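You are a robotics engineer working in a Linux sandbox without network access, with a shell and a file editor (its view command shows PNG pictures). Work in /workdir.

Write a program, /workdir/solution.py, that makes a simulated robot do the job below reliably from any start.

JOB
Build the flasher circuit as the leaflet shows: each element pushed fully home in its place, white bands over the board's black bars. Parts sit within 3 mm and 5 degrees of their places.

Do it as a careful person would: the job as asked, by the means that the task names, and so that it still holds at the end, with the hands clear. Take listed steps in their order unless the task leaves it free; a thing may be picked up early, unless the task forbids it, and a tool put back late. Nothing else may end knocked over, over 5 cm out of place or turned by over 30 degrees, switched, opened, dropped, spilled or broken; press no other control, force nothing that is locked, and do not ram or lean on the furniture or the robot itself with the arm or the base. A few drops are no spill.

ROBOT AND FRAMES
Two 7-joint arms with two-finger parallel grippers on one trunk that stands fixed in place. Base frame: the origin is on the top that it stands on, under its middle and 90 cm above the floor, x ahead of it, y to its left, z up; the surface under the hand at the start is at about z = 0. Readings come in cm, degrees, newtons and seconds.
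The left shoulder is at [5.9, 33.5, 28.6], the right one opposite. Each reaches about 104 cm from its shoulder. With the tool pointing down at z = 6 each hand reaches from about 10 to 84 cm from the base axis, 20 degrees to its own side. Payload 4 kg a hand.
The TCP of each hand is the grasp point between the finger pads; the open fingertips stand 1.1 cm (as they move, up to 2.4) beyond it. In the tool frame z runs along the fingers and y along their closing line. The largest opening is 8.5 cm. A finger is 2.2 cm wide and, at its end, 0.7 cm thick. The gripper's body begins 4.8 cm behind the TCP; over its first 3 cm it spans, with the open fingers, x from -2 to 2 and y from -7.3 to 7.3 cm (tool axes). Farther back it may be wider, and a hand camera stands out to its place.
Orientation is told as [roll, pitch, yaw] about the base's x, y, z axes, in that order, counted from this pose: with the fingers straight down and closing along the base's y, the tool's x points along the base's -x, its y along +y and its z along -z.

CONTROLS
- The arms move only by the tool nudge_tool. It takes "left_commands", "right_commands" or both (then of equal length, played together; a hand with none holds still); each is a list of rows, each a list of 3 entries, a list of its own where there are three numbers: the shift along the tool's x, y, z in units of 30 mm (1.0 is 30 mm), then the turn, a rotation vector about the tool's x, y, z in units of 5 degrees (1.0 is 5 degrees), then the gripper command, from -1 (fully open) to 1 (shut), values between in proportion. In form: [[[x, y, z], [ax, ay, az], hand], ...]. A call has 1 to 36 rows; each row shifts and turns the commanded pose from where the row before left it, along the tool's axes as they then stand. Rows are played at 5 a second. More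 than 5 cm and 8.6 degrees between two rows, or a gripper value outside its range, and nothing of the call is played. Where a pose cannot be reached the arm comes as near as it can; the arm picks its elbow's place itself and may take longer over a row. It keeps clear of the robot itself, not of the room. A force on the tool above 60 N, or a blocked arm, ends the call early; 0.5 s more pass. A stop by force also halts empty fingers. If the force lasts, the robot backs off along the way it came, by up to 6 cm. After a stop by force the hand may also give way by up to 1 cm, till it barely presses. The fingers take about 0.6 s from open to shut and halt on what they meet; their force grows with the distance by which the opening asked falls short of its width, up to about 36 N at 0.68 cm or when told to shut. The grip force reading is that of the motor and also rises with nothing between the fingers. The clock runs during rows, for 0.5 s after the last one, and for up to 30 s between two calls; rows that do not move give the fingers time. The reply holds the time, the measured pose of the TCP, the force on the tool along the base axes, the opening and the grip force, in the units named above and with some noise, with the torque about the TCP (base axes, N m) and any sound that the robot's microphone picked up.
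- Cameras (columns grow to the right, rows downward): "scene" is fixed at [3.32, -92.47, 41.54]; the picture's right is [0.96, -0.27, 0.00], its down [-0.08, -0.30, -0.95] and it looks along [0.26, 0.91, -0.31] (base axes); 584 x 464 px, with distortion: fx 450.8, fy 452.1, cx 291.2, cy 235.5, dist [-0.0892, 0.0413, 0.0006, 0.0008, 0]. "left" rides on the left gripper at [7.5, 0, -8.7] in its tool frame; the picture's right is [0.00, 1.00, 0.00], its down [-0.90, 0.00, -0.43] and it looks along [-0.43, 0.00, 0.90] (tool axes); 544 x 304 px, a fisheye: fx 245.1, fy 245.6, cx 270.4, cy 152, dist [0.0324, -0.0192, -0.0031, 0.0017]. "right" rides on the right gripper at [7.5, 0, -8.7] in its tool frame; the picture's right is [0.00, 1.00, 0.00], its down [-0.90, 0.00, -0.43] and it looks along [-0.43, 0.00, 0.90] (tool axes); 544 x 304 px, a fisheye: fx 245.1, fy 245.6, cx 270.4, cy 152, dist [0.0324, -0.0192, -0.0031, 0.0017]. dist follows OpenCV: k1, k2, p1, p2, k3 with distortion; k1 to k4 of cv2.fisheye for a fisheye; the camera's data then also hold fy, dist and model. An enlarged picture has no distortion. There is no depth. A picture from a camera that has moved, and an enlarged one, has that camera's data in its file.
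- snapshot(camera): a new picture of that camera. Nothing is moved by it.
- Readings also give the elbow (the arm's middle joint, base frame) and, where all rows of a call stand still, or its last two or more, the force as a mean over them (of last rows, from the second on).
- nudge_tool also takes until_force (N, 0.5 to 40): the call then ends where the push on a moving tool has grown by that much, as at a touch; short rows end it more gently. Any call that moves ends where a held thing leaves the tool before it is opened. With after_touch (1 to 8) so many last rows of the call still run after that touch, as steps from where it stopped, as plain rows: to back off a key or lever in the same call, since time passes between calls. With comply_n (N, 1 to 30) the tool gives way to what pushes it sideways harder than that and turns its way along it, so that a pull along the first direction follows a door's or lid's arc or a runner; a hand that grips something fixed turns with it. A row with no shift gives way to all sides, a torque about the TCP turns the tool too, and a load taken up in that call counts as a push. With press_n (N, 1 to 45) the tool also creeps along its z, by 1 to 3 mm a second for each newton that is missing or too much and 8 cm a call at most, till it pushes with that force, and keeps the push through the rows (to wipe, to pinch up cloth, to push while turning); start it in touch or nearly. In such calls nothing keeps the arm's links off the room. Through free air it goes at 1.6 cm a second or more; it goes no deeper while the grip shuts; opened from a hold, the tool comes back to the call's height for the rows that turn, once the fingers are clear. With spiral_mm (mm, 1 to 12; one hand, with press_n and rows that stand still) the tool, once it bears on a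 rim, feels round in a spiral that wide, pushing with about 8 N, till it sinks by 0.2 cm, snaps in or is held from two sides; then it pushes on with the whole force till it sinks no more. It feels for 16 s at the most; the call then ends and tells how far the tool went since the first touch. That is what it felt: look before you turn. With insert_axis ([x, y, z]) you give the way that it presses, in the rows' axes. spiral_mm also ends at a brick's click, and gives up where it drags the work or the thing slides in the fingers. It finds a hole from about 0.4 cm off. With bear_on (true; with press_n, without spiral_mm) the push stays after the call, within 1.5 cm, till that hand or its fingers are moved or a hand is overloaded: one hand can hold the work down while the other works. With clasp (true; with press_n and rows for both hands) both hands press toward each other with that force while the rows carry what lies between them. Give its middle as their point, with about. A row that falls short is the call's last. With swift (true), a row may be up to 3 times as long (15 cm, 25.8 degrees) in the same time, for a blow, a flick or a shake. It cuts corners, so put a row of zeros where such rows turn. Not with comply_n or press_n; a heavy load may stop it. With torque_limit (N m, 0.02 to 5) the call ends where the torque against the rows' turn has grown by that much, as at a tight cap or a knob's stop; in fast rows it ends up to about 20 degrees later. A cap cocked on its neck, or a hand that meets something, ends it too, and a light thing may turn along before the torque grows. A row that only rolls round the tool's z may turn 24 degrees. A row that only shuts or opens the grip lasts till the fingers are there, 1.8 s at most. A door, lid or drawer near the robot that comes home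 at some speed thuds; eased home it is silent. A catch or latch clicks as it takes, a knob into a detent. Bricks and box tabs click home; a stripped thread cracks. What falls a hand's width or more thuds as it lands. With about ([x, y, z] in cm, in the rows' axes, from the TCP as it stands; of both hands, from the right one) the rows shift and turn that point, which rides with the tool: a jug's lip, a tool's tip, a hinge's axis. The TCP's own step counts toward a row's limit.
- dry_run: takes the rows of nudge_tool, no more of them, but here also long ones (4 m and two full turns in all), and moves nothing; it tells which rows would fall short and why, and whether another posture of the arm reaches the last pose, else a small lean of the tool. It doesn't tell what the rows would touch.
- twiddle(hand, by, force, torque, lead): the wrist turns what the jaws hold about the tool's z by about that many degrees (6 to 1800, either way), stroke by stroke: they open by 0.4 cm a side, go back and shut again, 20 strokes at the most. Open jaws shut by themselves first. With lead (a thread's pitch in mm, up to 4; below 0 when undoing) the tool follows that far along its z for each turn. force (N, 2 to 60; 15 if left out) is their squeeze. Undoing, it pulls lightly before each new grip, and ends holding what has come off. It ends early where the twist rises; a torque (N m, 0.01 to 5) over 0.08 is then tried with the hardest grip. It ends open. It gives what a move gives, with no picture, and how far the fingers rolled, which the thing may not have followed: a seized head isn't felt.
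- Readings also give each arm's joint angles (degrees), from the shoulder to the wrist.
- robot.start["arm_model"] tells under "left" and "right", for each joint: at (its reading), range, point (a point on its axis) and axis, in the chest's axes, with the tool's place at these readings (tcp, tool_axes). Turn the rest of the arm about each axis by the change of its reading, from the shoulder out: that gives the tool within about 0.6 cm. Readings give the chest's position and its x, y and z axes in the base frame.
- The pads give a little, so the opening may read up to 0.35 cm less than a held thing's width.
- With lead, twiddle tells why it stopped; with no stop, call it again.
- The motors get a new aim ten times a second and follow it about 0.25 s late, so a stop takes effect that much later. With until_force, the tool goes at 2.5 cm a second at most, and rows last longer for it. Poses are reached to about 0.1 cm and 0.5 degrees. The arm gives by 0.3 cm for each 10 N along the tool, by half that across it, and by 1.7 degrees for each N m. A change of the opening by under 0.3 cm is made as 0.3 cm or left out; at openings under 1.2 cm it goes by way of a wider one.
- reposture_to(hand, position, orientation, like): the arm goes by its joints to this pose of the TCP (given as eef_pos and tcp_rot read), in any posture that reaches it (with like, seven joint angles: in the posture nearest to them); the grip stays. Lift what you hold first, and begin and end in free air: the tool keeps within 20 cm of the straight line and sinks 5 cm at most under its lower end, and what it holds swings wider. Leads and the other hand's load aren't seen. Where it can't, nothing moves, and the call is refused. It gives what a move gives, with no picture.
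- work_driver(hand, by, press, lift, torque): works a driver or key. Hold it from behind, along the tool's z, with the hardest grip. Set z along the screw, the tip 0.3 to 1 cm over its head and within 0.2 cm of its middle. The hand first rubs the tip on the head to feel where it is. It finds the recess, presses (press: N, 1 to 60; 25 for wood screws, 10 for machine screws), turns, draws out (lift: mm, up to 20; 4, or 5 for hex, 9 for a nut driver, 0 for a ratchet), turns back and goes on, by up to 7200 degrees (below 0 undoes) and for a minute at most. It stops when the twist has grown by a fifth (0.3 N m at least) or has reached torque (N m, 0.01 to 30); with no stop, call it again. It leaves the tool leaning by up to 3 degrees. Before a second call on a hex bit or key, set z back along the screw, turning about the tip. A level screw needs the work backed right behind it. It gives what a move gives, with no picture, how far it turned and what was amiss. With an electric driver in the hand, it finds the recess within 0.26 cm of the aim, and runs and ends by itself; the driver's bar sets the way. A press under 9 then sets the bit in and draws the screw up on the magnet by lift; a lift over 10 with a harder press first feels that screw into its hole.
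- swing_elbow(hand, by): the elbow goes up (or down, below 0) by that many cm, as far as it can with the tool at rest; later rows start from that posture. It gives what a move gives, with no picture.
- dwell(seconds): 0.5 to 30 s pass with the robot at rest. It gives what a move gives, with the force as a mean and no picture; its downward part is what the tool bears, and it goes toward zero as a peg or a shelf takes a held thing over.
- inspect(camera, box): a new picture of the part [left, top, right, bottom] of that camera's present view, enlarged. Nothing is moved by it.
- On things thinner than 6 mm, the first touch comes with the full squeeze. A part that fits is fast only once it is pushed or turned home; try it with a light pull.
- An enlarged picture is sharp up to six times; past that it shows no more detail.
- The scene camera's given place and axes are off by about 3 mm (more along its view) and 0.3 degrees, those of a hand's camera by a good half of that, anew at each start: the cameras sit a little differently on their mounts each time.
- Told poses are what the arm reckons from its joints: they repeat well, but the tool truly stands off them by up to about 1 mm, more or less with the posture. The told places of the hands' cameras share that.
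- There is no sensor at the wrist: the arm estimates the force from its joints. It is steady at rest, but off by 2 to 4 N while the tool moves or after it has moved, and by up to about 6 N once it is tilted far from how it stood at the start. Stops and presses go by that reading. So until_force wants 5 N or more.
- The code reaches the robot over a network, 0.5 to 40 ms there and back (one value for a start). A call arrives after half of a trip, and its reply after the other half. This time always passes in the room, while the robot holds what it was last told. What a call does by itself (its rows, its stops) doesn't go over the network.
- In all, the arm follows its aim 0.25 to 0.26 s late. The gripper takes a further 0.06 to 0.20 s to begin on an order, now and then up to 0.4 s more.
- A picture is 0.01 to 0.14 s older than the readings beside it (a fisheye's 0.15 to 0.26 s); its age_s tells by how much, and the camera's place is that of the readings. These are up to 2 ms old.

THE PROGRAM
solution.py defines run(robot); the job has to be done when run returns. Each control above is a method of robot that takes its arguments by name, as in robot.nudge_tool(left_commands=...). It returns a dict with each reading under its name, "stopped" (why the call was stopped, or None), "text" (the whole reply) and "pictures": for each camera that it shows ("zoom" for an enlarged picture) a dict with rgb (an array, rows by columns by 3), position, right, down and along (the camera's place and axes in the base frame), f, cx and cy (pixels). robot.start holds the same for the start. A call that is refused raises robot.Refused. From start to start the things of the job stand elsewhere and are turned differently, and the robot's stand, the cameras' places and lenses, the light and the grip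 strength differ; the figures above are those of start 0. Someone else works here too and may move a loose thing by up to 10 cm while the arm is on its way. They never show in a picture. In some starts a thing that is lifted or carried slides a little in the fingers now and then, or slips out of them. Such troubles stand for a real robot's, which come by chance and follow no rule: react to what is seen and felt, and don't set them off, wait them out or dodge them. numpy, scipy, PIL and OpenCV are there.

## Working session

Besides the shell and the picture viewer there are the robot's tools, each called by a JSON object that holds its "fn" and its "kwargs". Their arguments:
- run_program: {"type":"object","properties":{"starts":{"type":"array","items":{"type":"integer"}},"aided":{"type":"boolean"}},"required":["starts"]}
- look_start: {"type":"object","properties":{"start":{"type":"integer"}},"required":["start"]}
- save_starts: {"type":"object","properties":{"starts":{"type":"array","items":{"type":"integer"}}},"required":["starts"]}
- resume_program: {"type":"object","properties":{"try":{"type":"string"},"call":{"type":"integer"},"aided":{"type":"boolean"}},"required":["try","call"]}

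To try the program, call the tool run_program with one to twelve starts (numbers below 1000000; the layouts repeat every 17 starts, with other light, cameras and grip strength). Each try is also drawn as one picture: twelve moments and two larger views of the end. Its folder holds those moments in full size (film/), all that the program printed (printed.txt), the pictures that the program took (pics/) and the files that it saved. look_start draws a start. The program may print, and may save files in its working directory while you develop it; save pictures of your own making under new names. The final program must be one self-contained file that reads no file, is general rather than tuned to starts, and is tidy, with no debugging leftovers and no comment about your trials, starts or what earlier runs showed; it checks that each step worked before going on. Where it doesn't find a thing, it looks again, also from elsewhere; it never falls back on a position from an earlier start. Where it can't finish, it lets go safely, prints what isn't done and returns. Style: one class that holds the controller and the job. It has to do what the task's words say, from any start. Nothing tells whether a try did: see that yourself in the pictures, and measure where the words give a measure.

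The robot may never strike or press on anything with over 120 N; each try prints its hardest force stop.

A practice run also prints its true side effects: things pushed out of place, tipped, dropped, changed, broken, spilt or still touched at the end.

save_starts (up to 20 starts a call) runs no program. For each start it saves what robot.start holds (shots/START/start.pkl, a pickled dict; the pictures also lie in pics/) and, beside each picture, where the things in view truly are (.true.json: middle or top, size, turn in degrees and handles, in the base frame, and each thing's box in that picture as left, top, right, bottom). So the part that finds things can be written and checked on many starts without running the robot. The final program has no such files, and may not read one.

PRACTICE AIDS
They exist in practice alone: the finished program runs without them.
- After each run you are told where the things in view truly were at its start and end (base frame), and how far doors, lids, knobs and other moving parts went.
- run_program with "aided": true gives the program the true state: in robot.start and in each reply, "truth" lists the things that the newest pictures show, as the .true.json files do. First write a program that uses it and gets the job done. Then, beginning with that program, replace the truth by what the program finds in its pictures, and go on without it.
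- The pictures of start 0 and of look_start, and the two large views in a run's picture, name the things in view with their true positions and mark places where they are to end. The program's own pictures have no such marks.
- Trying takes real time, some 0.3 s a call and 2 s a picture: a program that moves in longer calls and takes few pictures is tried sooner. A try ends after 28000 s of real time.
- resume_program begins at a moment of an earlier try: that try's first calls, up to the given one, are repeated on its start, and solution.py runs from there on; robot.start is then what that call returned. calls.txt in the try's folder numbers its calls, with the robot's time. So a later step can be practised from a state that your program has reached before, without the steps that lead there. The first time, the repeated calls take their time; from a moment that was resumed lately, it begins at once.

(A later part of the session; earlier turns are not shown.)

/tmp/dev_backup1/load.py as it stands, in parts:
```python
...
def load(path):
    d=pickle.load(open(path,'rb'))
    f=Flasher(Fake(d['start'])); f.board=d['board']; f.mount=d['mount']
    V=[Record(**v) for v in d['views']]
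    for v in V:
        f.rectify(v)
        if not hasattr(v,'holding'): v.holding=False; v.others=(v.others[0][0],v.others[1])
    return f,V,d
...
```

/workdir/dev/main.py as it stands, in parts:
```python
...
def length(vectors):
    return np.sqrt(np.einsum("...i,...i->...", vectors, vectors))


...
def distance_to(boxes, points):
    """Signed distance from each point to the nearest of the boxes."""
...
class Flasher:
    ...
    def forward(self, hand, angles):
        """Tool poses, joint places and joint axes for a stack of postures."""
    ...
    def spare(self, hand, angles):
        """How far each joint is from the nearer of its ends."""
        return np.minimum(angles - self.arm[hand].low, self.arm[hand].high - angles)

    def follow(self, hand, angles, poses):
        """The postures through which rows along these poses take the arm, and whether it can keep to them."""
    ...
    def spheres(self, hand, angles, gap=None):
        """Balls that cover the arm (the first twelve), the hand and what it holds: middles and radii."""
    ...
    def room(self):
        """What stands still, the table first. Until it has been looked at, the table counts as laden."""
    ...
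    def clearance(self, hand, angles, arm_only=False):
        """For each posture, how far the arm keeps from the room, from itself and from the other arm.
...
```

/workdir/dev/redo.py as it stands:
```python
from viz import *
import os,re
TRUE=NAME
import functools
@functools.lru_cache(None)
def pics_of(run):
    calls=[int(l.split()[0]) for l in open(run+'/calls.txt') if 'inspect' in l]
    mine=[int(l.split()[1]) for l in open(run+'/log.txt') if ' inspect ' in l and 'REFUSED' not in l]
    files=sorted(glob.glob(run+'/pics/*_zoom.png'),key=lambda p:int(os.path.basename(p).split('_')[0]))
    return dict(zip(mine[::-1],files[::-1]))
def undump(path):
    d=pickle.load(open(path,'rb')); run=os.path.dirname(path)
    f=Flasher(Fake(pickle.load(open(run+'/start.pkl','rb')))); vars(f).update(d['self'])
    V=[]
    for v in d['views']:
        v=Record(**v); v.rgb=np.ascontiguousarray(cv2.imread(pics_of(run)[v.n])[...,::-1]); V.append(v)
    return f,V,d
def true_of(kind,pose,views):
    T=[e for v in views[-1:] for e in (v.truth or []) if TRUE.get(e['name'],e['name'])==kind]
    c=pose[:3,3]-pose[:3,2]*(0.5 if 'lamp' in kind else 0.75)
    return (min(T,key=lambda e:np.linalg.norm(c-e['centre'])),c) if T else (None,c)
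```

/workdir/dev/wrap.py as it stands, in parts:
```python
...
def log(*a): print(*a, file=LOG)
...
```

```bash
cd /workdir/dev; sed -n 1,190p p1_arm.py
```

```text
    # ---- readings and kinematics ----

    def tool(self, hand):
        rotation = Rotation.from_euler("xyz", self.state[hand + "_tcp_rot"], degrees=True).as_matrix()
        return pose_of(rotation @ DOWN, self.state[hand + "_eef_pos"])

    def joints(self, hand):
        return np.radians(self.state[hand + "_joint angles"])

    def gap(self, hand):
        return self.state[hand + "_finger_gap"]

    def force(self, hand):
        return np.array(self.state[hand + "_wrist_force"])

    def holding(self, hand):
        """Whether the fingers are still as far apart as the element in them is wide."""
        return self.held[hand] is not None and -0.55 < self.gap(hand) - self.held[hand].width < 0.3

    def read_arm(self, hand):
        """An arm's joints and tool in the base frame, as the robot tells them at the start."""
        model = self.state["arm_model"][hand]
        chest = pose_of(np.transpose(self.state["chest axes"]), self.state["chest position"])
        axes = unit(np.array(model["axis"]) @ chest[:3, :3].T)
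        cross = np.cross(np.eye(3), axes[:, None])
        tool = pose_of(Rotation.from_matrix(np.transpose(model["tool_axes"])).as_matrix(), model["tcp"])
        low, high = np.radians(model["range"]).T
        return Record(at=np.radians(model["at"]), points=carry(chest, np.array(model["point"])), axes=axes,
                      cross=cross, square=cross @ cross, tool=chest @ tool, low=low, high=high)

    def forward(self, hand, angles):
        """Tool poses, joint places and joint axes for a stack of postures."""
        arm = self.arm[hand]
        change = (np.atleast_2d(angles) - arm.at)[..., None, None]
        turns = np.eye(3) + np.sin(change) * arm.cross + (1 - np.cos(change)) * arm.square
        rotation, offset = np.eye(3), np.zeros((len(turns), 3))
        points, axes = np.empty((2, len(turns), 7, 3))
        for joint in range(7):
            points[:, joint], axes[:, joint] = rotation @ arm.points[joint] + offset, rotation @ arm.axes[joint]
            rotation = rotation @ turns[:, joint]
            offset = points[:, joint] - rotation @ arm.points[joint]
        return pose_of(rotation, offset) @ arm.tool, points, axes

    def reach(self, hand, goals, angles, rounds, spare=None):
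        """Postures that reach the goals by the least joint motion, and by how much each still misses."""
        arm, angles = self.arm[hand], np.atleast_2d(angles)
        for index in range(rounds + 1):
            tools, points, axes = self.forward(hand, angles)
            spin = Rotation.from_matrix(goals[..., :3, :3] @ np.swapaxes(tools[:, :3, :3], 1, 2)).as_rotvec()
            error = np.hstack([(goals[..., :3, 3] - tools[:, :3, 3]) / 30, spin])
            if index == rounds or np.abs(error).max() < 1e-3:
                break
            lever = np.concatenate([np.cross(axes, tools[:, None, :3, 3] - points) / 30, axes], 2)
            normal = np.swapaxes(lever, 1, 2) @ lever + 1e-3 * np.eye(6)
            step = (lever @ np.linalg.solve(normal, error[..., None]))[..., 0]
            angles = angles + step * np.minimum(1, 0.5 / (np.abs(step).max(1, keepdims=True) + 1e-9))
            if spare is not None:
                angles = np.clip(angles, arm.low + spare, arm.high - spare)
        return angles, length(error)

    def spare(self, hand, angles):
        """How far each joint is from the nearer of its ends."""
        return np.minimum(angles - self.arm[hand].low, self.arm[hand].high - angles)

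    def follow(self, hand, angles, poses):
        """The postures through which rows along these poses take the arm, and whether it can keep to them."""
        angles = np.atleast_2d(angles)
        track, fine = [], np.ones(len(angles), bool)
        for pose in poses:
            moved, miss = self.reach(hand, pose, angles, 3)
            fine &= (miss < 4e-3) & (np.abs(moved - angles).max(1) < 0.4) & (self.spare(hand, moved).min(1) > 0.05)
            angles = moved
            track.append(moved)
        return np.stack(track, 1), fine

    # ---- the robot's shape and the room ----

    @staticmethod
    def tip(gap):
        """How far the fingertips stand beyond the TCP."""
        return np.interp(gap, [0, 1.7, 2.5, 3.6, 4.7, 6.4, 8.5], [2.38, 2.4, 2.37, 2.28, 2.14, 1.8, 1.12])

    def hand_boxes(self, gap):
        """The gripper in its tool frame: both pads first, then the rest of the fingers, the body and camera."""
        tip, inner, frame = self.tip(gap), gap / 2, np.eye(4)
        finger = [(1.1, 0.0, 0.73, 3.75, 0.0), (0.8, 0.7, 1.35, 3.9, 0.68), (0.8, 1.3, 1.9, 3.9, 2.0),
                  (1.5, 0.0, 3.1, 5.4, 3.7), (1.9, -0.3, 3.1 + (3.9 - inner) / 2, 7.3, 5.4)]
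        boxes = [block(frame, (-wide, side * (inner + near), tip - back), (wide, side * (inner + far), tip - front))
                 for wide, near, far, back, front in finger for side in (-1, 1)]
        return boxes + [block(frame, low, high) for low, high in (
            ((-2, -7, -9), (2, 7, -4.8)), ((-3.8, -3.8, -14.5), (3.8, 3.8, -7.8)),
            ((-5.6, -2.2, -10.5), (-2, 2.2, -6.5)), ((6.0, -2.2, -12), (10, 2.2, -8.3)))]

    def hand_points(self, gap):
        """Points over the gripper's outside, close together on the fingers."""
        gap = round(gap, 1)
        if gap not in self.outlines:
            points = []
            for index, (pose, half) in enumerate(self.hand_boxes(gap)):
                counts = np.ceil(2 * half / (0.4 if index < 4 else 0.8 if index < 8 else 1.8)).astype(int) + 1
                grid = np.stack(np.meshgrid(*(np.linspace(-1, 1, n) for n in counts)), -1).reshape(-1, 3)
                outside = (np.abs(grid[:, :2]).max(1) == 1) | (grid[:, 2] == 1)
                points.append(carry(pose, grid[outside] * half))
            self.outlines[gap] = np.vstack(points)
        return self.outlines[gap]

    def hand_clearance(self, tool, gap, boxes, fingers_only=False):
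        """How far the gripper keeps from some boxes."""
        points = self.hand_points(gap)
        return distance_to(boxes, carry(tool, points[points[:, 2] > -2.0] if fingers_only else points)).min()

    def spheres(self, hand, angles, gap=None):
        """Balls that cover the arm (the first twelve), the hand and what it holds: middles and radii."""
        tools, points, _ = self.forward(hand, angles)
        gap = self.gap(hand) if gap is None else gap
        links = [(1, 3, 0.3, 5.5), (1, 3, 0.55, 5.5), (1, 3, 0.8, 6.0), (1, 3, 1.0, 7.0), (3, 5, 0.25, 6.0),
                 (3, 5, 0.5, 5.0), (3, 5, 0.75, 5.0), (3, 5, 1.0, 5.8), (5, 6, 0.35, 4.8), (5, 6, 0.7, 4.4)]
        middles = np.stack([points[:, a] + share * (points[:, b] - points[:, a]) for a, b, share, _ in links], 1)
        balls = [(5.0, -2.2, -16.0, 3.5), (5.0, 2.2, -16.0, 3.5), (0, 0, -14.5, 4.4), (0, 0, -9.5, 4.2),
                 (8.0, 0, -10.0, 2.8), (-4.0, 0, -8.7, 2.8), (0, 0, -6.3, 2.6)]
        for side in (-1, 1):
            inner, tip = side * gap / 2, self.tip(gap)
            balls += [(0, side * 4.9, -6.6, 2.6), (0, inner + side * 1.6, tip - 4.8, 2.1),
                      (0, inner + side * 0.7, tip - 2.6, 1.4), (0, inner + side * 0.5, tip - 0.9, 1.3)]
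        part = self.held[hand]
        if part is not None:
            balls += [(*carry(part.in_hand, np.array([[0, 0, -0.5]]))[0], 2.6 + 0.5 * (part.kind == "transistor"))]
        balls = np.array(balls)
        return np.concatenate([middles, carry(tools, balls[:, :3])], 1), np.r_[[link[3] for link in links], balls[:, 3]]

    @staticmethod
    def part_boxes(kind, pose):
        """An element's body, then its pins."""
        half = HALF[kind]
        return [(pose, half)] + [(pose @ shift(x, y, -half[2] - PIN_LENGTH / 2),
                                  np.array([PIN_RADIUS, PIN_RADIUS, PIN_LENGTH / 2])) for x, y in PINS[kind]]

    def robot_boxes(self):
        """The robot's mast and the columns that its arms stand on."""
        boxes = [block(np.eye(4), (-10, -4.6, 0), (5.2, 4.6, 10.5)),
                 block(turn(y=-0.1), (-6, -2.8, 0), (2.5, 2.8, 120))]
        for hand, spin in itertools.product(HANDS, np.arange(4) * np.pi / 4):
            boxes.append(block(shift(*self.arm[hand].points[0, :2]) @ turn(z=spin), (-4.8, -2, 0), (4.8, 2, 22)))
        return boxes

    def board_box(self):
        return block(self.board, BOARD * (-0.5, -0.5, -1), BOARD * (0.5, 0.5, 0))

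    def room(self):
        """What stands still, the table first. Until it has been looked at, the table counts as laden."""
        frame = np.eye(4)
        boxes = [block(frame, (-99, -199, -9), (199, 199, 0)), block(frame, (-99, self.wall, 0), (199, 199, 199)),
                 block(frame, (-99, -199, 0), (-9, 199, 199))] + self.robot_boxes()
        if self.fixtures is None:
            return boxes + [block(frame, (x, -199, 0), (199, 199, z)) for x, z in ((12, 9), (58, 27), (66, 199))]
        return boxes + [self.board_box()] + self.fixtures

    def obstacles(self, near=None, within=20.0, without=None):
        """The room and the elements that lie in it, or those of them that come near a point."""
        boxes = self.room()
        for part in self.parts:
            if part is not without:
                boxes += self.part_boxes(part.kind, part.pose)
        return boxes if near is None else [box for box in boxes if distance_to([box], near) < within]

    def clearance(self, hand, angles, arm_only=False):
        """For each posture, how far the arm keeps from the room, from itself and from the other arm.

        With the wrist's roll near its end the arm may swing its elbow, which is then given more room.
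        """
        angles = np.atleast_2d(angles)
        middles, radii = self.spheres(hand, angles)
        boxes = self.room() + [(pose @ shift(z=-0.6), half + (0, 0, 0.9)) for pose, half in self.bodies()]
        count = 12 if arm_only else len(radii)
        swing = 18 * np.maximum(0.3 - self.spare(hand, angles)[:, 6:], 0) * (np.abs(np.arange(count) - 3) < 3)
        clear = (distance_to(boxes, middles[:, :count]) - radii[:count] - swing).min(1)
        own = np.concatenate([middles[:, :3], self.arm[hand].points[[1]] - [[0, 0, 0], [0, 0, 8]]
                              + np.zeros((len(angles), 1, 1))], 1)
        clear = np.minimum(clear, (length(middles[:, 7:, None] - own[:, None]) - radii[7:, None] - 5.5).min((1, 2)))
        others, sizes = self.spheres(OTHER[hand], self.joints(OTHER[hand]))
        apart = length(middles[:, :, None] - others[:, None]) - radii[:, None] - sizes
        if arm_only:
            apart[:, 12:, 12:] = 99.0
        shoulder = self.arm[OTHER[hand]].points[1] - [[0, 0, 0], [0, 0, 8]]
        beside = length(middles[:, :, None] - shoulder) - radii[:, None] - 6.5
        return np.minimum(clear, np.minimum(apart.min((1, 2)), beside.min((1, 2))))

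    # ---- moving ----
```

```bash
cd /workdir/dev; sed -n 229,366p p1_arm.py; sed -n 278,288p ../runs/033_start49/log.txt | cut -c1-250; ls ../runs/033_start49/*.pkl | grep "_02[0-4]"
```

```text
    def repose(self, hand, angles):
        """One move by the joints."""
        goal = self.forward(hand, angles)[0][0]
        with warnings.catch_warnings():
            warnings.simplefilter("ignore")
            orientation = Rotation.from_matrix(goal[:3, :3] @ DOWN).as_euler("xyz", degrees=True)
        try:
            self.state = self.robot.reposture_to(hand=hand, position=goal[:3, 3].tolist(),
                                                 orientation=orientation.tolist(), like=np.degrees(angles).tolist())
        except self.robot.Refused:
            return False
        done = not self.state["stopped"] and length(self.tool(hand)[:3, 3] - goal[:3, 3]) < 1.0
        self.aim[hand] = goal if done else self.tool(hand)
        return done

    def strain(self, hand, angles):
        """How awkward each posture is: elbow swung aside, joints near their ends, far from where the arm is."""
        tight = np.minimum(self.spare(hand, angles) - (0.3, 0.3, 0.3, 0.3, 0.3, 0.3, 0.45), 0)
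        odd = 0.8 * angles[:, 2] ** 2 + 3 * np.minimum(angles[:, 1] + 0.15, 0) ** 2
        odd += 4 * np.minimum(angles[:, 5] - 0.3, 0) ** 2 + 6 * (tight ** 2).sum(1)
        return odd + 0.35 * np.abs(angles - self.joints(hand)).max(1)

    def seeds(self, hand, count):
        """Postures from which to search: the present one, then common ones."""
        spread = self.random.normal(size=(count, 7)) * (0.6, 0.2, 0.5, 0.2, 0.6, 0.3, 0)
        common = np.radians([20, 25, 0, 95, 0, 65, 0]) + spread
        common[:, 6] = np.linspace(-2.4, 2.4, count)
        common[0] = self.joints(hand)
        return common

    def postures(self, hand, goal, then=(), close=False, count=24):
        """Good postures at a goal from which rows along the poses in then can be played, the best first."""
        angles, miss = self.reach(hand, goal, self.seeds(hand, count), 25, spare=0.1)
        angles = angles[miss < 3e-3]
        if len(angles):
            clear = self.clearance(hand, angles, arm_only=close)
            cost = self.strain(hand, angles) + 0.3 * np.maximum(3 - clear, 0)
            angles = angles[np.argsort(cost)][clear[np.argsort(cost)] > 0.6]
        return angles[self.can_go_on(hand, angles, then)] if len(angles) else angles

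    def can_go_on(self, hand, angles, then):
        """From which postures rows along some poses can be played with the arm clear."""
        if not len(then):
            return np.ones(len(angles), bool)
        track, fine = self.follow(hand, angles, then)
        clear = self.clearance(hand, track.reshape(-1, 7), arm_only=True).reshape(track.shape[:2])
        return fine & (clear.min(1) > 0.4)

    def passable(self, hand, track):
        """Whether postures along a way keep clear, or at its ends at least as clear as the ends themselves."""
        clear = self.clearance(hand, track.reshape(-1, 7)).reshape(track.shape[:-1])
        ramp = np.linspace(0, 4, clear.shape[-1])
        needed = np.minimum(1.2, np.minimum(clear[..., :1] - 0.3 + ramp, clear[..., -1:] - 0.3 + ramp[::-1]))
        return (clear > needed).all(-1)

    def ways(self, hand, goal):
        """Ways by the joints to a posture, as lists of the postures at their bends."""
        start = self.joints(hand)
        steps = int(np.abs(goal - start).max() / 0.12) + 6
        if self.passable(hand, np.linspace(start, goal, steps)):
            yield [start, goal]
        arm = self.arm[hand]
        for spread in (0.2, 0.4, 0.7):
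            share = self.random.uniform(0.2, 0.8, (40, 1))
            bends = start + share * (goal - start) + self.random.normal(size=(40, 7)) * spread
            bends[:, 1] -= spread / 2
            bends = np.clip(bends, arm.low + 0.15, arm.high - 0.15)
            bends = bends[self.clearance(hand, bends) > 2.5]
            for bend in bends[np.argsort(np.abs(bends - start).max(1) + np.abs(bends - goal).max(1))][:12]:
                if self.passable(hand, np.vstack([np.linspace(start, bend, steps), np.linspace(bend, goal, steps)])):
                    yield [start, bend, goal]

    def rows_for(self, hand, way, goal, then):
        """Poses along a way, if rows through them leave the arm clear and in nearly the planned posture."""
        dense = np.vstack([np.linspace(a, b, 80) for a, b in zip(way, way[1:])])
        tools = self.forward(hand, dense)[0]
        moves = inverse(tools[:-1]) @ tools[1:]
        paces = np.maximum(length(moves[:, :3, 3]) / 4.2, angle_of(moves) / np.radians(7.5))
        gone = np.r_[0, np.cumsum(np.maximum(paces, np.abs(np.diff(dense, axis=0)).max(1) / 0.2))]
        marks = np.linspace(0, gone[-1], int(gone[-1]) + 2)[1:]
        poses = self.forward(hand, np.stack([np.interp(marks, gone, column) for column in dense.T], 1))[0]
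        poses[-1] = goal
        track, fine = self.follow(hand, way[0], poses)
        end, steady = track[:, -1], fine[0] and self.spare(hand, track[0])[:, ::2].min() > 0.33
        if steady and self.strain(hand, end)[0] < self.strain(hand, way[-1][None])[0] + 0.5:
            if self.clearance(hand, end, arm_only=True)[0] > 0.6 and self.can_go_on(hand, end, then)[0]:
                if self.passable(hand, np.vstack([way[0], track[0]])):
                    return poses
        return None

    def travel(self, hand, goal, then=(), postures=None):
        """Takes the tool through free air to a goal. Tells whether it got there, with whatever it carries."""
        if self.held[hand] is not None and not self.holding(hand):
            return False
        postures = self.postures(hand, goal, then) if postures is None else postures
        for angles in postures[:4]:
            for way in itertools.islice(self.ways(hand, angles), 2):
                poses = self.rows_for(hand, way, goal, then)
                if poses is not None:
                    self.play(hand, poses, rest=2)
                else:
                    all(self.repose(hand, stop) for a, b in zip(way, way[1:])
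                        for stop in np.linspace(a, b, int(np.abs(b - a).max() / 1.6) + 2)[1:])
                if self.held[hand] is not None and not self.holding(hand):
                    return False
                if self.state["stopped"] or "leant" in self.state["text"]:
                    self.back_off(hand, way[0])
                    return False
                miss = inverse(goal) @ self.aim[hand]
                if length(miss[:3, 3]) < 3 and angle_of(miss) < 0.2:
                    if poses is not None and np.allclose(miss, np.eye(4), atol=1e-4) or self.line(hand, goal, rest=2):
                        return self.held[hand] is None or self.holding(hand)
                if np.abs(self.joints(hand) - way[0]).max() > 0.02:
                    break
        return False

    def back_off(self, hand, start):
        """After meeting something, goes a little way back toward the posture that the move began in."""
        print("The %s arm met something and backs off." % hand)
        way = start - self.joints(hand)
        steps = self.joints(hand) + np.linspace(0, min(1.0, 0.3 / (np.abs(way).max() + 1e-6)), 5)[1:, None] * way
        self.play(hand, self.forward(hand, steps)[0])

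    def park(self, hand):
        """Takes a hand to its own side, unless it is there already: high up if it is empty, else low."""
        spots = [(44, 0, 42, np.pi), (38, 6, 42, np.pi), (36, 1, 36, np.pi / 2)]
        if self.held[hand] is not None:
            spots = [(36, 4, 16, np.pi / 2), (40, 6, 20, np.pi), (36, 1, 26, np.pi / 2)]
        aside = 30 if self.fixtures is None else max(30, 37 + SIDE[hand] * self.board[1, 3])
        goals = [shift(x, SIDE[hand] * (aside - y), z) @ turn(z=spin) @ pose_of(DOWN) for x, y, z, spin in spots]
        if any(length(self.tool(hand)[:3, 3] - goal[:3, 3]) < 1 for goal in goals):
            return True
        if any(self.travel(hand, goal) for goal in goals):
            return True
        if self.tool(hand)[2, 3] < 40:
            self.line(hand, shift(z=8) @ self.aim[hand], step=1.0, until_force=2 * TOUCH)
        return any(self.travel(hand, goal) for goal in goals)
  # 217 nud l 3  t356.8 [17.06, 19.13, 5.67] [-0.1, -45.0, 93.3] F [-1.8, 0.8, -0.3] gap 5.16 [ 55  49 -22 120  26  64 -13] 
  # 218 nud l 2  t357.7 [17.05, 19.0, 5.51] [-0.1, -45.0, 93.3] F [-1.0, 0.6, -0.1] gap 5.16 [ 55  49 -22 119  26  64 -13] 
  # 219 nud l 9 {'until_force': 8.0} t360.1 [16.93, 21.78, 2.75] [0.0, -45.0, 93.3] F [-2.5, -0.9, 0.5] gap 5.16 [ 55  52 -20 124  30  57 -15] 
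  # 220 nud l 1  t361.7 [16.92, 21.81, 2.76] [0.0, -45.0, 93.3] F [-2.4, -1.2, 0.2] gap 3.6 [ 55  52 -20 124  30  56 -15] 
  # 221 nud l 5 {'until_force': 30} t363.4 [16.9, 21.81, 5.7] [0.0, -45.0, 93.3] F [-2.9, -0.6, 0.8] gap 3.6 [ 54  48 -22 124  27  60 -13] 
  # 222 nud l 3  t364.5 [16.85, 21.9, 10.83] [0.0, -45.0, 93.3] F [-2.4, -0.5, -0.2] gap 3.6 [ 52  40 -24 124  23  68  -9] 
@ 222 t364 grab True 3.6
  # 223 nud r 1  t365.6 [43.98, -43.5, 42.01] [0.2, 0.0, 179.9] F [-0.2, 0.6, -0.4] gap 5.2 [-14  11   2  73   0  96  16] 
  # 224 nud l 21  t371.7 [35.97, 2.07, 18.09] [0.2, 67.4, 90.4] F [1.7, 1.1, 0.8] gap 3.6 [-13  42 -24 134  89 -51  -6] 
  # 225 nud r 13  t374.9 [35.99, -9.16, 20.92] [-67.5, -0.2, -179.7] F [-0.1, 1.1, 0.1] gap 5.2 [-23  36 -19 133 -73  60  73] 
  # 226 inspect {'camera': 'left', 'box': [196, 117, 345, 267]}
../runs/033_start49/fill_0210.pkl
../runs/033_start49/gauge_0227.pkl
../runs/033_start49/gauge_0241.pkl
../runs/033_start49/refresh_0204.pkl
../runs/033_start49/refresh_0209.pkl
../runs/033_start49/refresh_0215.pkl
```

```bash
cd /workdir/dev; cat > t36.py <<'E'
from redo import *
f,V,d=undump('/workdir/runs/033_start49/gauge_0227.pkl')
print('wall',f.wall)
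for q in ([-13,42,-24,134,89,-51,-6],[-24,36,-20,133,107,-59,-17],[-11,10,-19,75,3,96,-7]):
    q=np.radians(q); m,r=f.spheres('left',q); t,p,a=f.forward('left',q)
    print('elbow',p[0,3],'shoulder',p[0,1],'wrist',p[0,5],'clear',f.clearance('left',q,arm_only=True))
    print('  per sphere',(distance_to(f.room(),m[0,:12])-r[:12]).round(1))
print(f.arm['left'].points, np.degrees(f.arm['left'].low), np.degrees(f.arm['left'].high))
E
python3 t36.py; ls ../runs/033_start49/film | head -20
```

```text
wall 47.96197364837613
elbow [33.13 39.86 60.02] shoulder [ 5.89 33.53 28.58] wrist [35.84 30.46 30.15] clear [1.1]
  per sphere [ 7.   5.4  3.4  1.1  4.4  7.8 10.1 11.7 18.1 19.2 23.5 23.4]
elbow [28.22 43.51 62.75] shoulder [ 5.79 33.49 28.58] wrist [35.93 37.7  32.84] clear [-2.55]
  per sphere [ 6.   3.5  0.5 -2.6 -0.1  2.4  3.8  4.5 10.9 16.7 22.5 22.5]
elbow [12.88 34.92 70.06] shoulder [ 5.91 33.53 28.58] wrist [43.81 30.22 73.12] clear [6.04]
  per sphere [ 8.5  8.2  7.3  6.   8.2 10.4 11.6 11.9 13.  13.4 12.2 16.6]
[[ 6.01 33.01 15.75]
 [ 5.89 33.53 28.58]
 [ 9.55 35.01 49.26]
 [13.08 35.28 70.01]
 [31.33 25.87 66.4 ]
 [40.73 21.35 64.53]
 [40.73 21.34 47.78]] [-175. -126. -175.    2. -175. -117. -175.] [175. 126. 175. 145. 175. 117. 175.]
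00_0s.png
01_52s.png
02_91s.png
03_169s.png
04_240s.png
05_377s.png
06_527s.png
07_771s.png
08_905s.png
09_1117s.png
10_1308s.png
11_1600s.png
```

View /workdir/runs/033_start49/film.png

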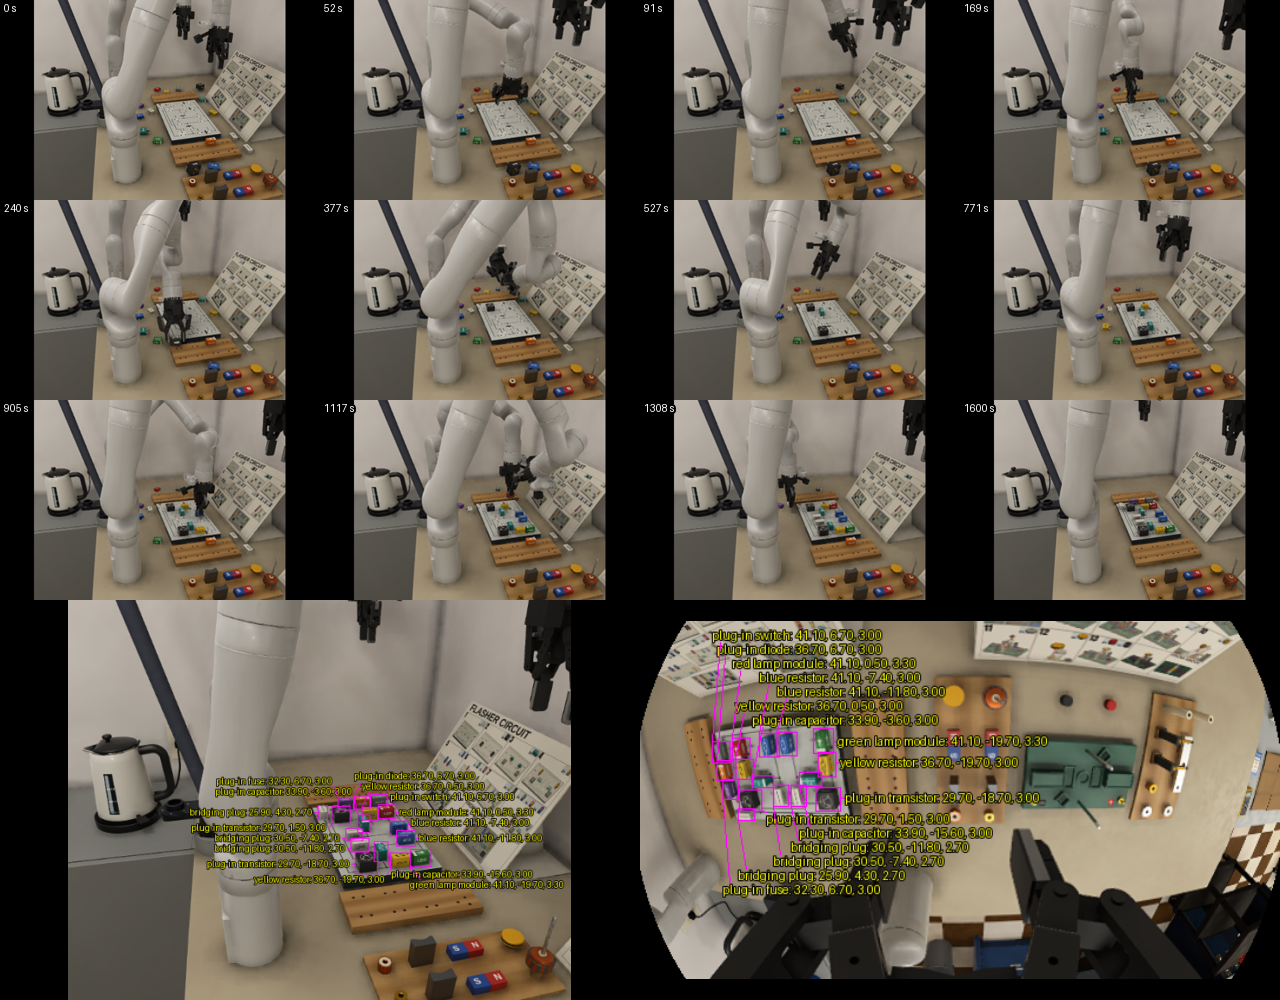

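```bash
cd /workdir/dev; cat > t37.py <<'E'
from redo import *
import re,sys
def state(run):
    p=sorted(glob.glob(run+'/fill_*.pkl'))
    if not p or not os.path.exists(run+'/start.pkl'): return None
    return undump(p[0])[0]
dev=[]; low=[]; N=0
for run in sorted(glob.glob('/workdir/runs/0*_start*')):
    if int(os.path.basename(run)[:3]) not in eval(sys.argv[1]) or not os.path.exists(run+'/log.txt'): continue
    f=state(run)
    if f is None: continue
    fh=open(run+'/plays.pkl','rb')
    while True:
        try: n,hand,q0,a0,poses,q1=pickle.load(fh)
        except Exception: break
        N+=1
        track,fine=f.follow(hand,q0,poses); d=np.degrees(np.abs(track[0,-1]-q1).max())
        e=length(f.forward(hand,track[0,-1])[1][0,3]-f.forward(hand,q1)[1][0,3])
        if e>1.5: dev.append((os.path.basename(run),n,hand,len(poses),'elbow off %.1f'%e,np.degrees(track[0,-1]).round(),np.degrees(q1).round(),'min|q6| %.0f'%np.degrees(np.abs(track[0,:,5]).min()),'spare %.2f'%f.spare(hand,track[0]).min()))
    for l in open(run+'/log.txt'):
        m=re.match(r'  # (\d+) (nud|rep) (l|r) .*gap [\d.]+ \[(.*?)\]',l)
        if m:
            hand='left' if m.group(3)=='l' else 'right'; q=np.radians(np.array(m.group(4).split(),float)); mid,r=f.spheres(hand,q)
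            c=(distance_to(f.room(),mid[0,:8])-r[:8]).min()
            if c<0.3: low.append((os.path.basename(run),int(m.group(1)),hand,round(c,1),m.group(4)))
print(N,len(dev))
for x in dev: print(*x)
print()
for x in low: print(*x)
E
python3 t37.py "(19,23,32,33)" | cut -c1-200
```

```text
8640 38
019_start39 549 left 2 elbow off 2.2 [ 16.  16. -12. 129. -57.  32.  22.] [ 27.  15.   2. 130. -61.  36.  25.] min|q6| 32 spare 0.27
019_start56 356 left 14 elbow off 1.6 [  55.   -9.    6.  126.   -6.   62. -136.] [  41.   -9.   -5.  126.   -8.   62. -132.] min|q6| 62 spare 0.32
019_start56 635 left 2 elbow off 2.3 [ 15.  15. -14. 129. -55.  31.  19.] [ 27.  14.   1. 129. -59.  35.  23.] min|q6| 31 spare 0.28
019_start56 908 left 2 elbow off 1.5 [ 42.  20.  24. 134. -18.  29.  -3.] [ 40.  22.  23. 134. -20.  27.  -2.] min|q6| 24 spare 0.17
019_start65 440 right 5 elbow off 2.4 [ 10.  42. -80. 137.  57.  51. 171.] [ 10.  45. -83. 137.  59.  55. 168.] min|q6| 45 spare 0.06
019_start65 751 right 13 elbow off 1.8 [ 42.  -8.   5. 130. -19.  55. 154.] [ 59.  -9.  19. 130. -16.  54. 150.] min|q6| 55 spare 0.26
019_start65 968 left 2 elbow off 1.7 [ 22.  18.  11. 136.  -8.  27.  -4.] [ 21.  20.  10. 136.  -9.  25.  -3.] min|q6| 22 spare 0.14
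019_start70 10 right 8 elbow off 1.8 [114. -13.  35. 110.   3.  82. -80.] [104. -12.  28. 110.   1.  82. -76.] min|q6| 43 spare 0.35
019_start70 505 right 2 elbow off 1.5 [ 51.  25.   7. 122.  -6.  33. 140.] [ 50.  27.   6. 122.  -6.  31. 140.] min|q6| 29 spare 0.39
019_start70 687 right 11 elbow off 2.1 [ 60.  36.  10.  94.  -7.  51. -48.] [ 65.  36.  17.  94. -13.  52. -43.] min|q6| 33 spare 0.17
019_start72 98 right 14 elbow off 2.6 [10. 12. 34. 74. -7. 96. 23.] [-7. 11. 11. 73. -2. 96. 18.] min|q6| 67 spare 0.36
019_start72 636 right 15 elbow off 5.2 [10. 12. 34. 74. -7. 96. 23.] [-25.  12. -13.  73.   2.  96.  13.] min|q6| 48 spare 0.32
019_start72 881 left 11 elbow off 2.8 [  44.   17.  -18.  124.   26.   27. -127.] [  57.   15.   -2.  125.   16.   25. -117.] min|q6| 27 spare 0.36
019_start73 552 left 2 elbow off 2.3 [ 20.  15. -10. 128. -52.  32.  14.] [ 33.  14.   6. 128. -56.  36.  19.] min|q6| 32 spare 0.29
019_start76 795 left 2 elbow off 1.5 [ 14.  18.   1. 136.  -0.  26. -13.] [ 14.  20.   1. 137.  -0.  23. -13.] min|q6| 21 spare 0.13
019_start77 301 left 14 elbow off 2.0 [ -6.  32. -36. 136. -95.  23. -21.] [ -2.  30. -30. 136. -93.  27. -23.] min|q6| 23 spare 0.16
023_start51000 16 right 7 elbow off 1.5 [ 80. -42.  29. 119.  15. 101. -56.] [ 83. -43.  29. 120.  15. 101. -59.] min|q6| 75 spare 0.29
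023_start51000 142 right 19 elbow off 1.5 [  -6.   36.  -28.  139. -101.   35.   -6.] [  -3.   35.  -23.  139. -100.   38.   -7.] min|q6| 35 spare 0.10
023_start51000 753 left 8 elbow off 1.6 [  73.   18.    4.  125.   34.   29. -145.] [  80.   18.   13.  124.   28.   28. -138.] min|q6| 29 spare 0.36
023_start51000 755 left 12 elbow off 1.6 [15.  9. 14. 76. -2. 95. -1.] [ 2. 10. -2. 75.  0. 96. -4.] min|q6| 33 spare 0.38
023_start51007 645 left 2 elbow off 2.4 [ 42.  48.  -1.  82. -11.  38.  36.] [ 46.  48.   7.  82. -20.  39.  44.] min|q6| 38 spare 1.09
023_start51007 728 right 14 elbow off 3.0 [ 6. 11. 29. 74. -6. 96. 22.] [-14.  11.   2.  74.  -0.  95.  16.] min|q6| 44 spare 0.37
032_start51000 16 right 7 elbow off 1.5 [ 80. -42.  29. 119.  15. 101. -56.] [ 83. -43.  29. 120.  15. 101. -59.] min|q6| 75 spare 0.29
032_start51000 160 left 19 elbow off 1.6 [  75.   37.   33.   97.  -24.   53. -123.] [  78.   38.   38.   97.  -28.   54. -120.] min|q6| 41 spare 0.14
032_start51000 799 right 9 elbow off 4.6 [ -8.  21.   5. 133. -48.  44. 143.] [-25.  23. -17. 132. -39.  38. 133.] min|q6| 34 spare 0.21
032_start57 222 left 13 elbow off 3.3 [-8. 15. 25. 69. -6. 97. 31.] [-25.  15.  -0.  69.  -0.  97.  25.] min|q6| 69 spare 0.35
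032_start57 572 left 11 elbow off 3.3 [-20.  39. -38. 132. -86.  36. -17.] [-25.  42. -46. 132. -86.  30. -18.] min|q6| 36 spare 0.22
032_start57 870 right 13 elbow off 2.8 [34. 10. 37. 76. -6. 96.  2.] [12.  9.  9. 76. -1. 95. -3.] min|q6| 61 spare 0.37
032_start57 912 left 2 elbow off 1.7 [ 24.  18.  13. 136.  -8.  27.  -5.] [ 22.  20.  11. 136.  -9.  25.  -4.] min|q6| 22 spare 0.13
032_start620002 559 left 15 elbow off 1.6 [  23.   15.  -22.  130.    7.   27. -140.] [  31.   14.  -13.  130.    1.   27. -133.] min|q6| 27 spare 0.26
032_start620002 636 right 2 elbow off 1.8 [ 73.  35.  10. 104.   7.  37. 110.] [ 72.  38.   9. 104.   7.  34. 110.] min|q6| 34 spare 0.70
033_start13 169 right 2 elbow off 2.5 [ 22.  37.  22. 142. -92.  73.  87.] [ 16.  37.  15. 142. -93.  68.  87.] min|q6| 73 spare 0.05
033_start13 316 right 16 elbow off 1.6 [ -9.  33. -39. 136. -94.  21. -21.] [ -6.  32. -35. 136. -93.  24. -22.] min|q6| 21 spare 0.16
033_start13 898 left 2 elbow off 1.6 [ 51.  20.   8. 130.  -7.  30. 142.] [ 50.  23.   7. 130.  -7.  28. 143.] min|q6| 26 spare 0.24
033_start13 911 right 13 elbow off 3.1 [15. 10. 30. 76. -5. 96. 14.] [-9. 10. -1. 75.  0. 95.  8.] min|q6| 38 spare 0.37
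033_start49 224 left 19 elbow off 9.1 [  6.  39.   2. 134.  88. -68.  -7.] [-13.  42. -24. 134.  89. -51.  -6.] min|q6| 2 spare 0.15
033_start49 937 right 16 elbow off 2.6 [-1. 11. 19. 74. -4. 96. 20.] [-19.  11.  -4.  73.   1.  95.  15.] min|q6| 38 spare 0.36
033_start888009 633 right 2 elbow off 1.7 [ 34.  32.   8. 122. -54.  28. -68.] [ 38.  32.  14. 122. -58.  30. -65.] min|q6| 28 spare 0.41

019_start65 800 right -2.0  87  50 -26  94  44  81 -74
019_start65 801 right -2.0  87  50 -26  94  44  81 -74
032_start51000 206 left -0.2   40  -15  -24  131    1   64 -154
032_start51000 207 left -0.2   40  -15  -24  131    1   64 -154
032_start620002 850 left 0.3 -33  45   9 102   2  78  10
032_start620002 851 left 0.3 -33  45   9 102   2  78  10
033_start49 233 left -2.6 -24  36 -20 133 107 -59 -17
033_start888009 8 right 0.2  96  43  52  96 -35  56 -33
```

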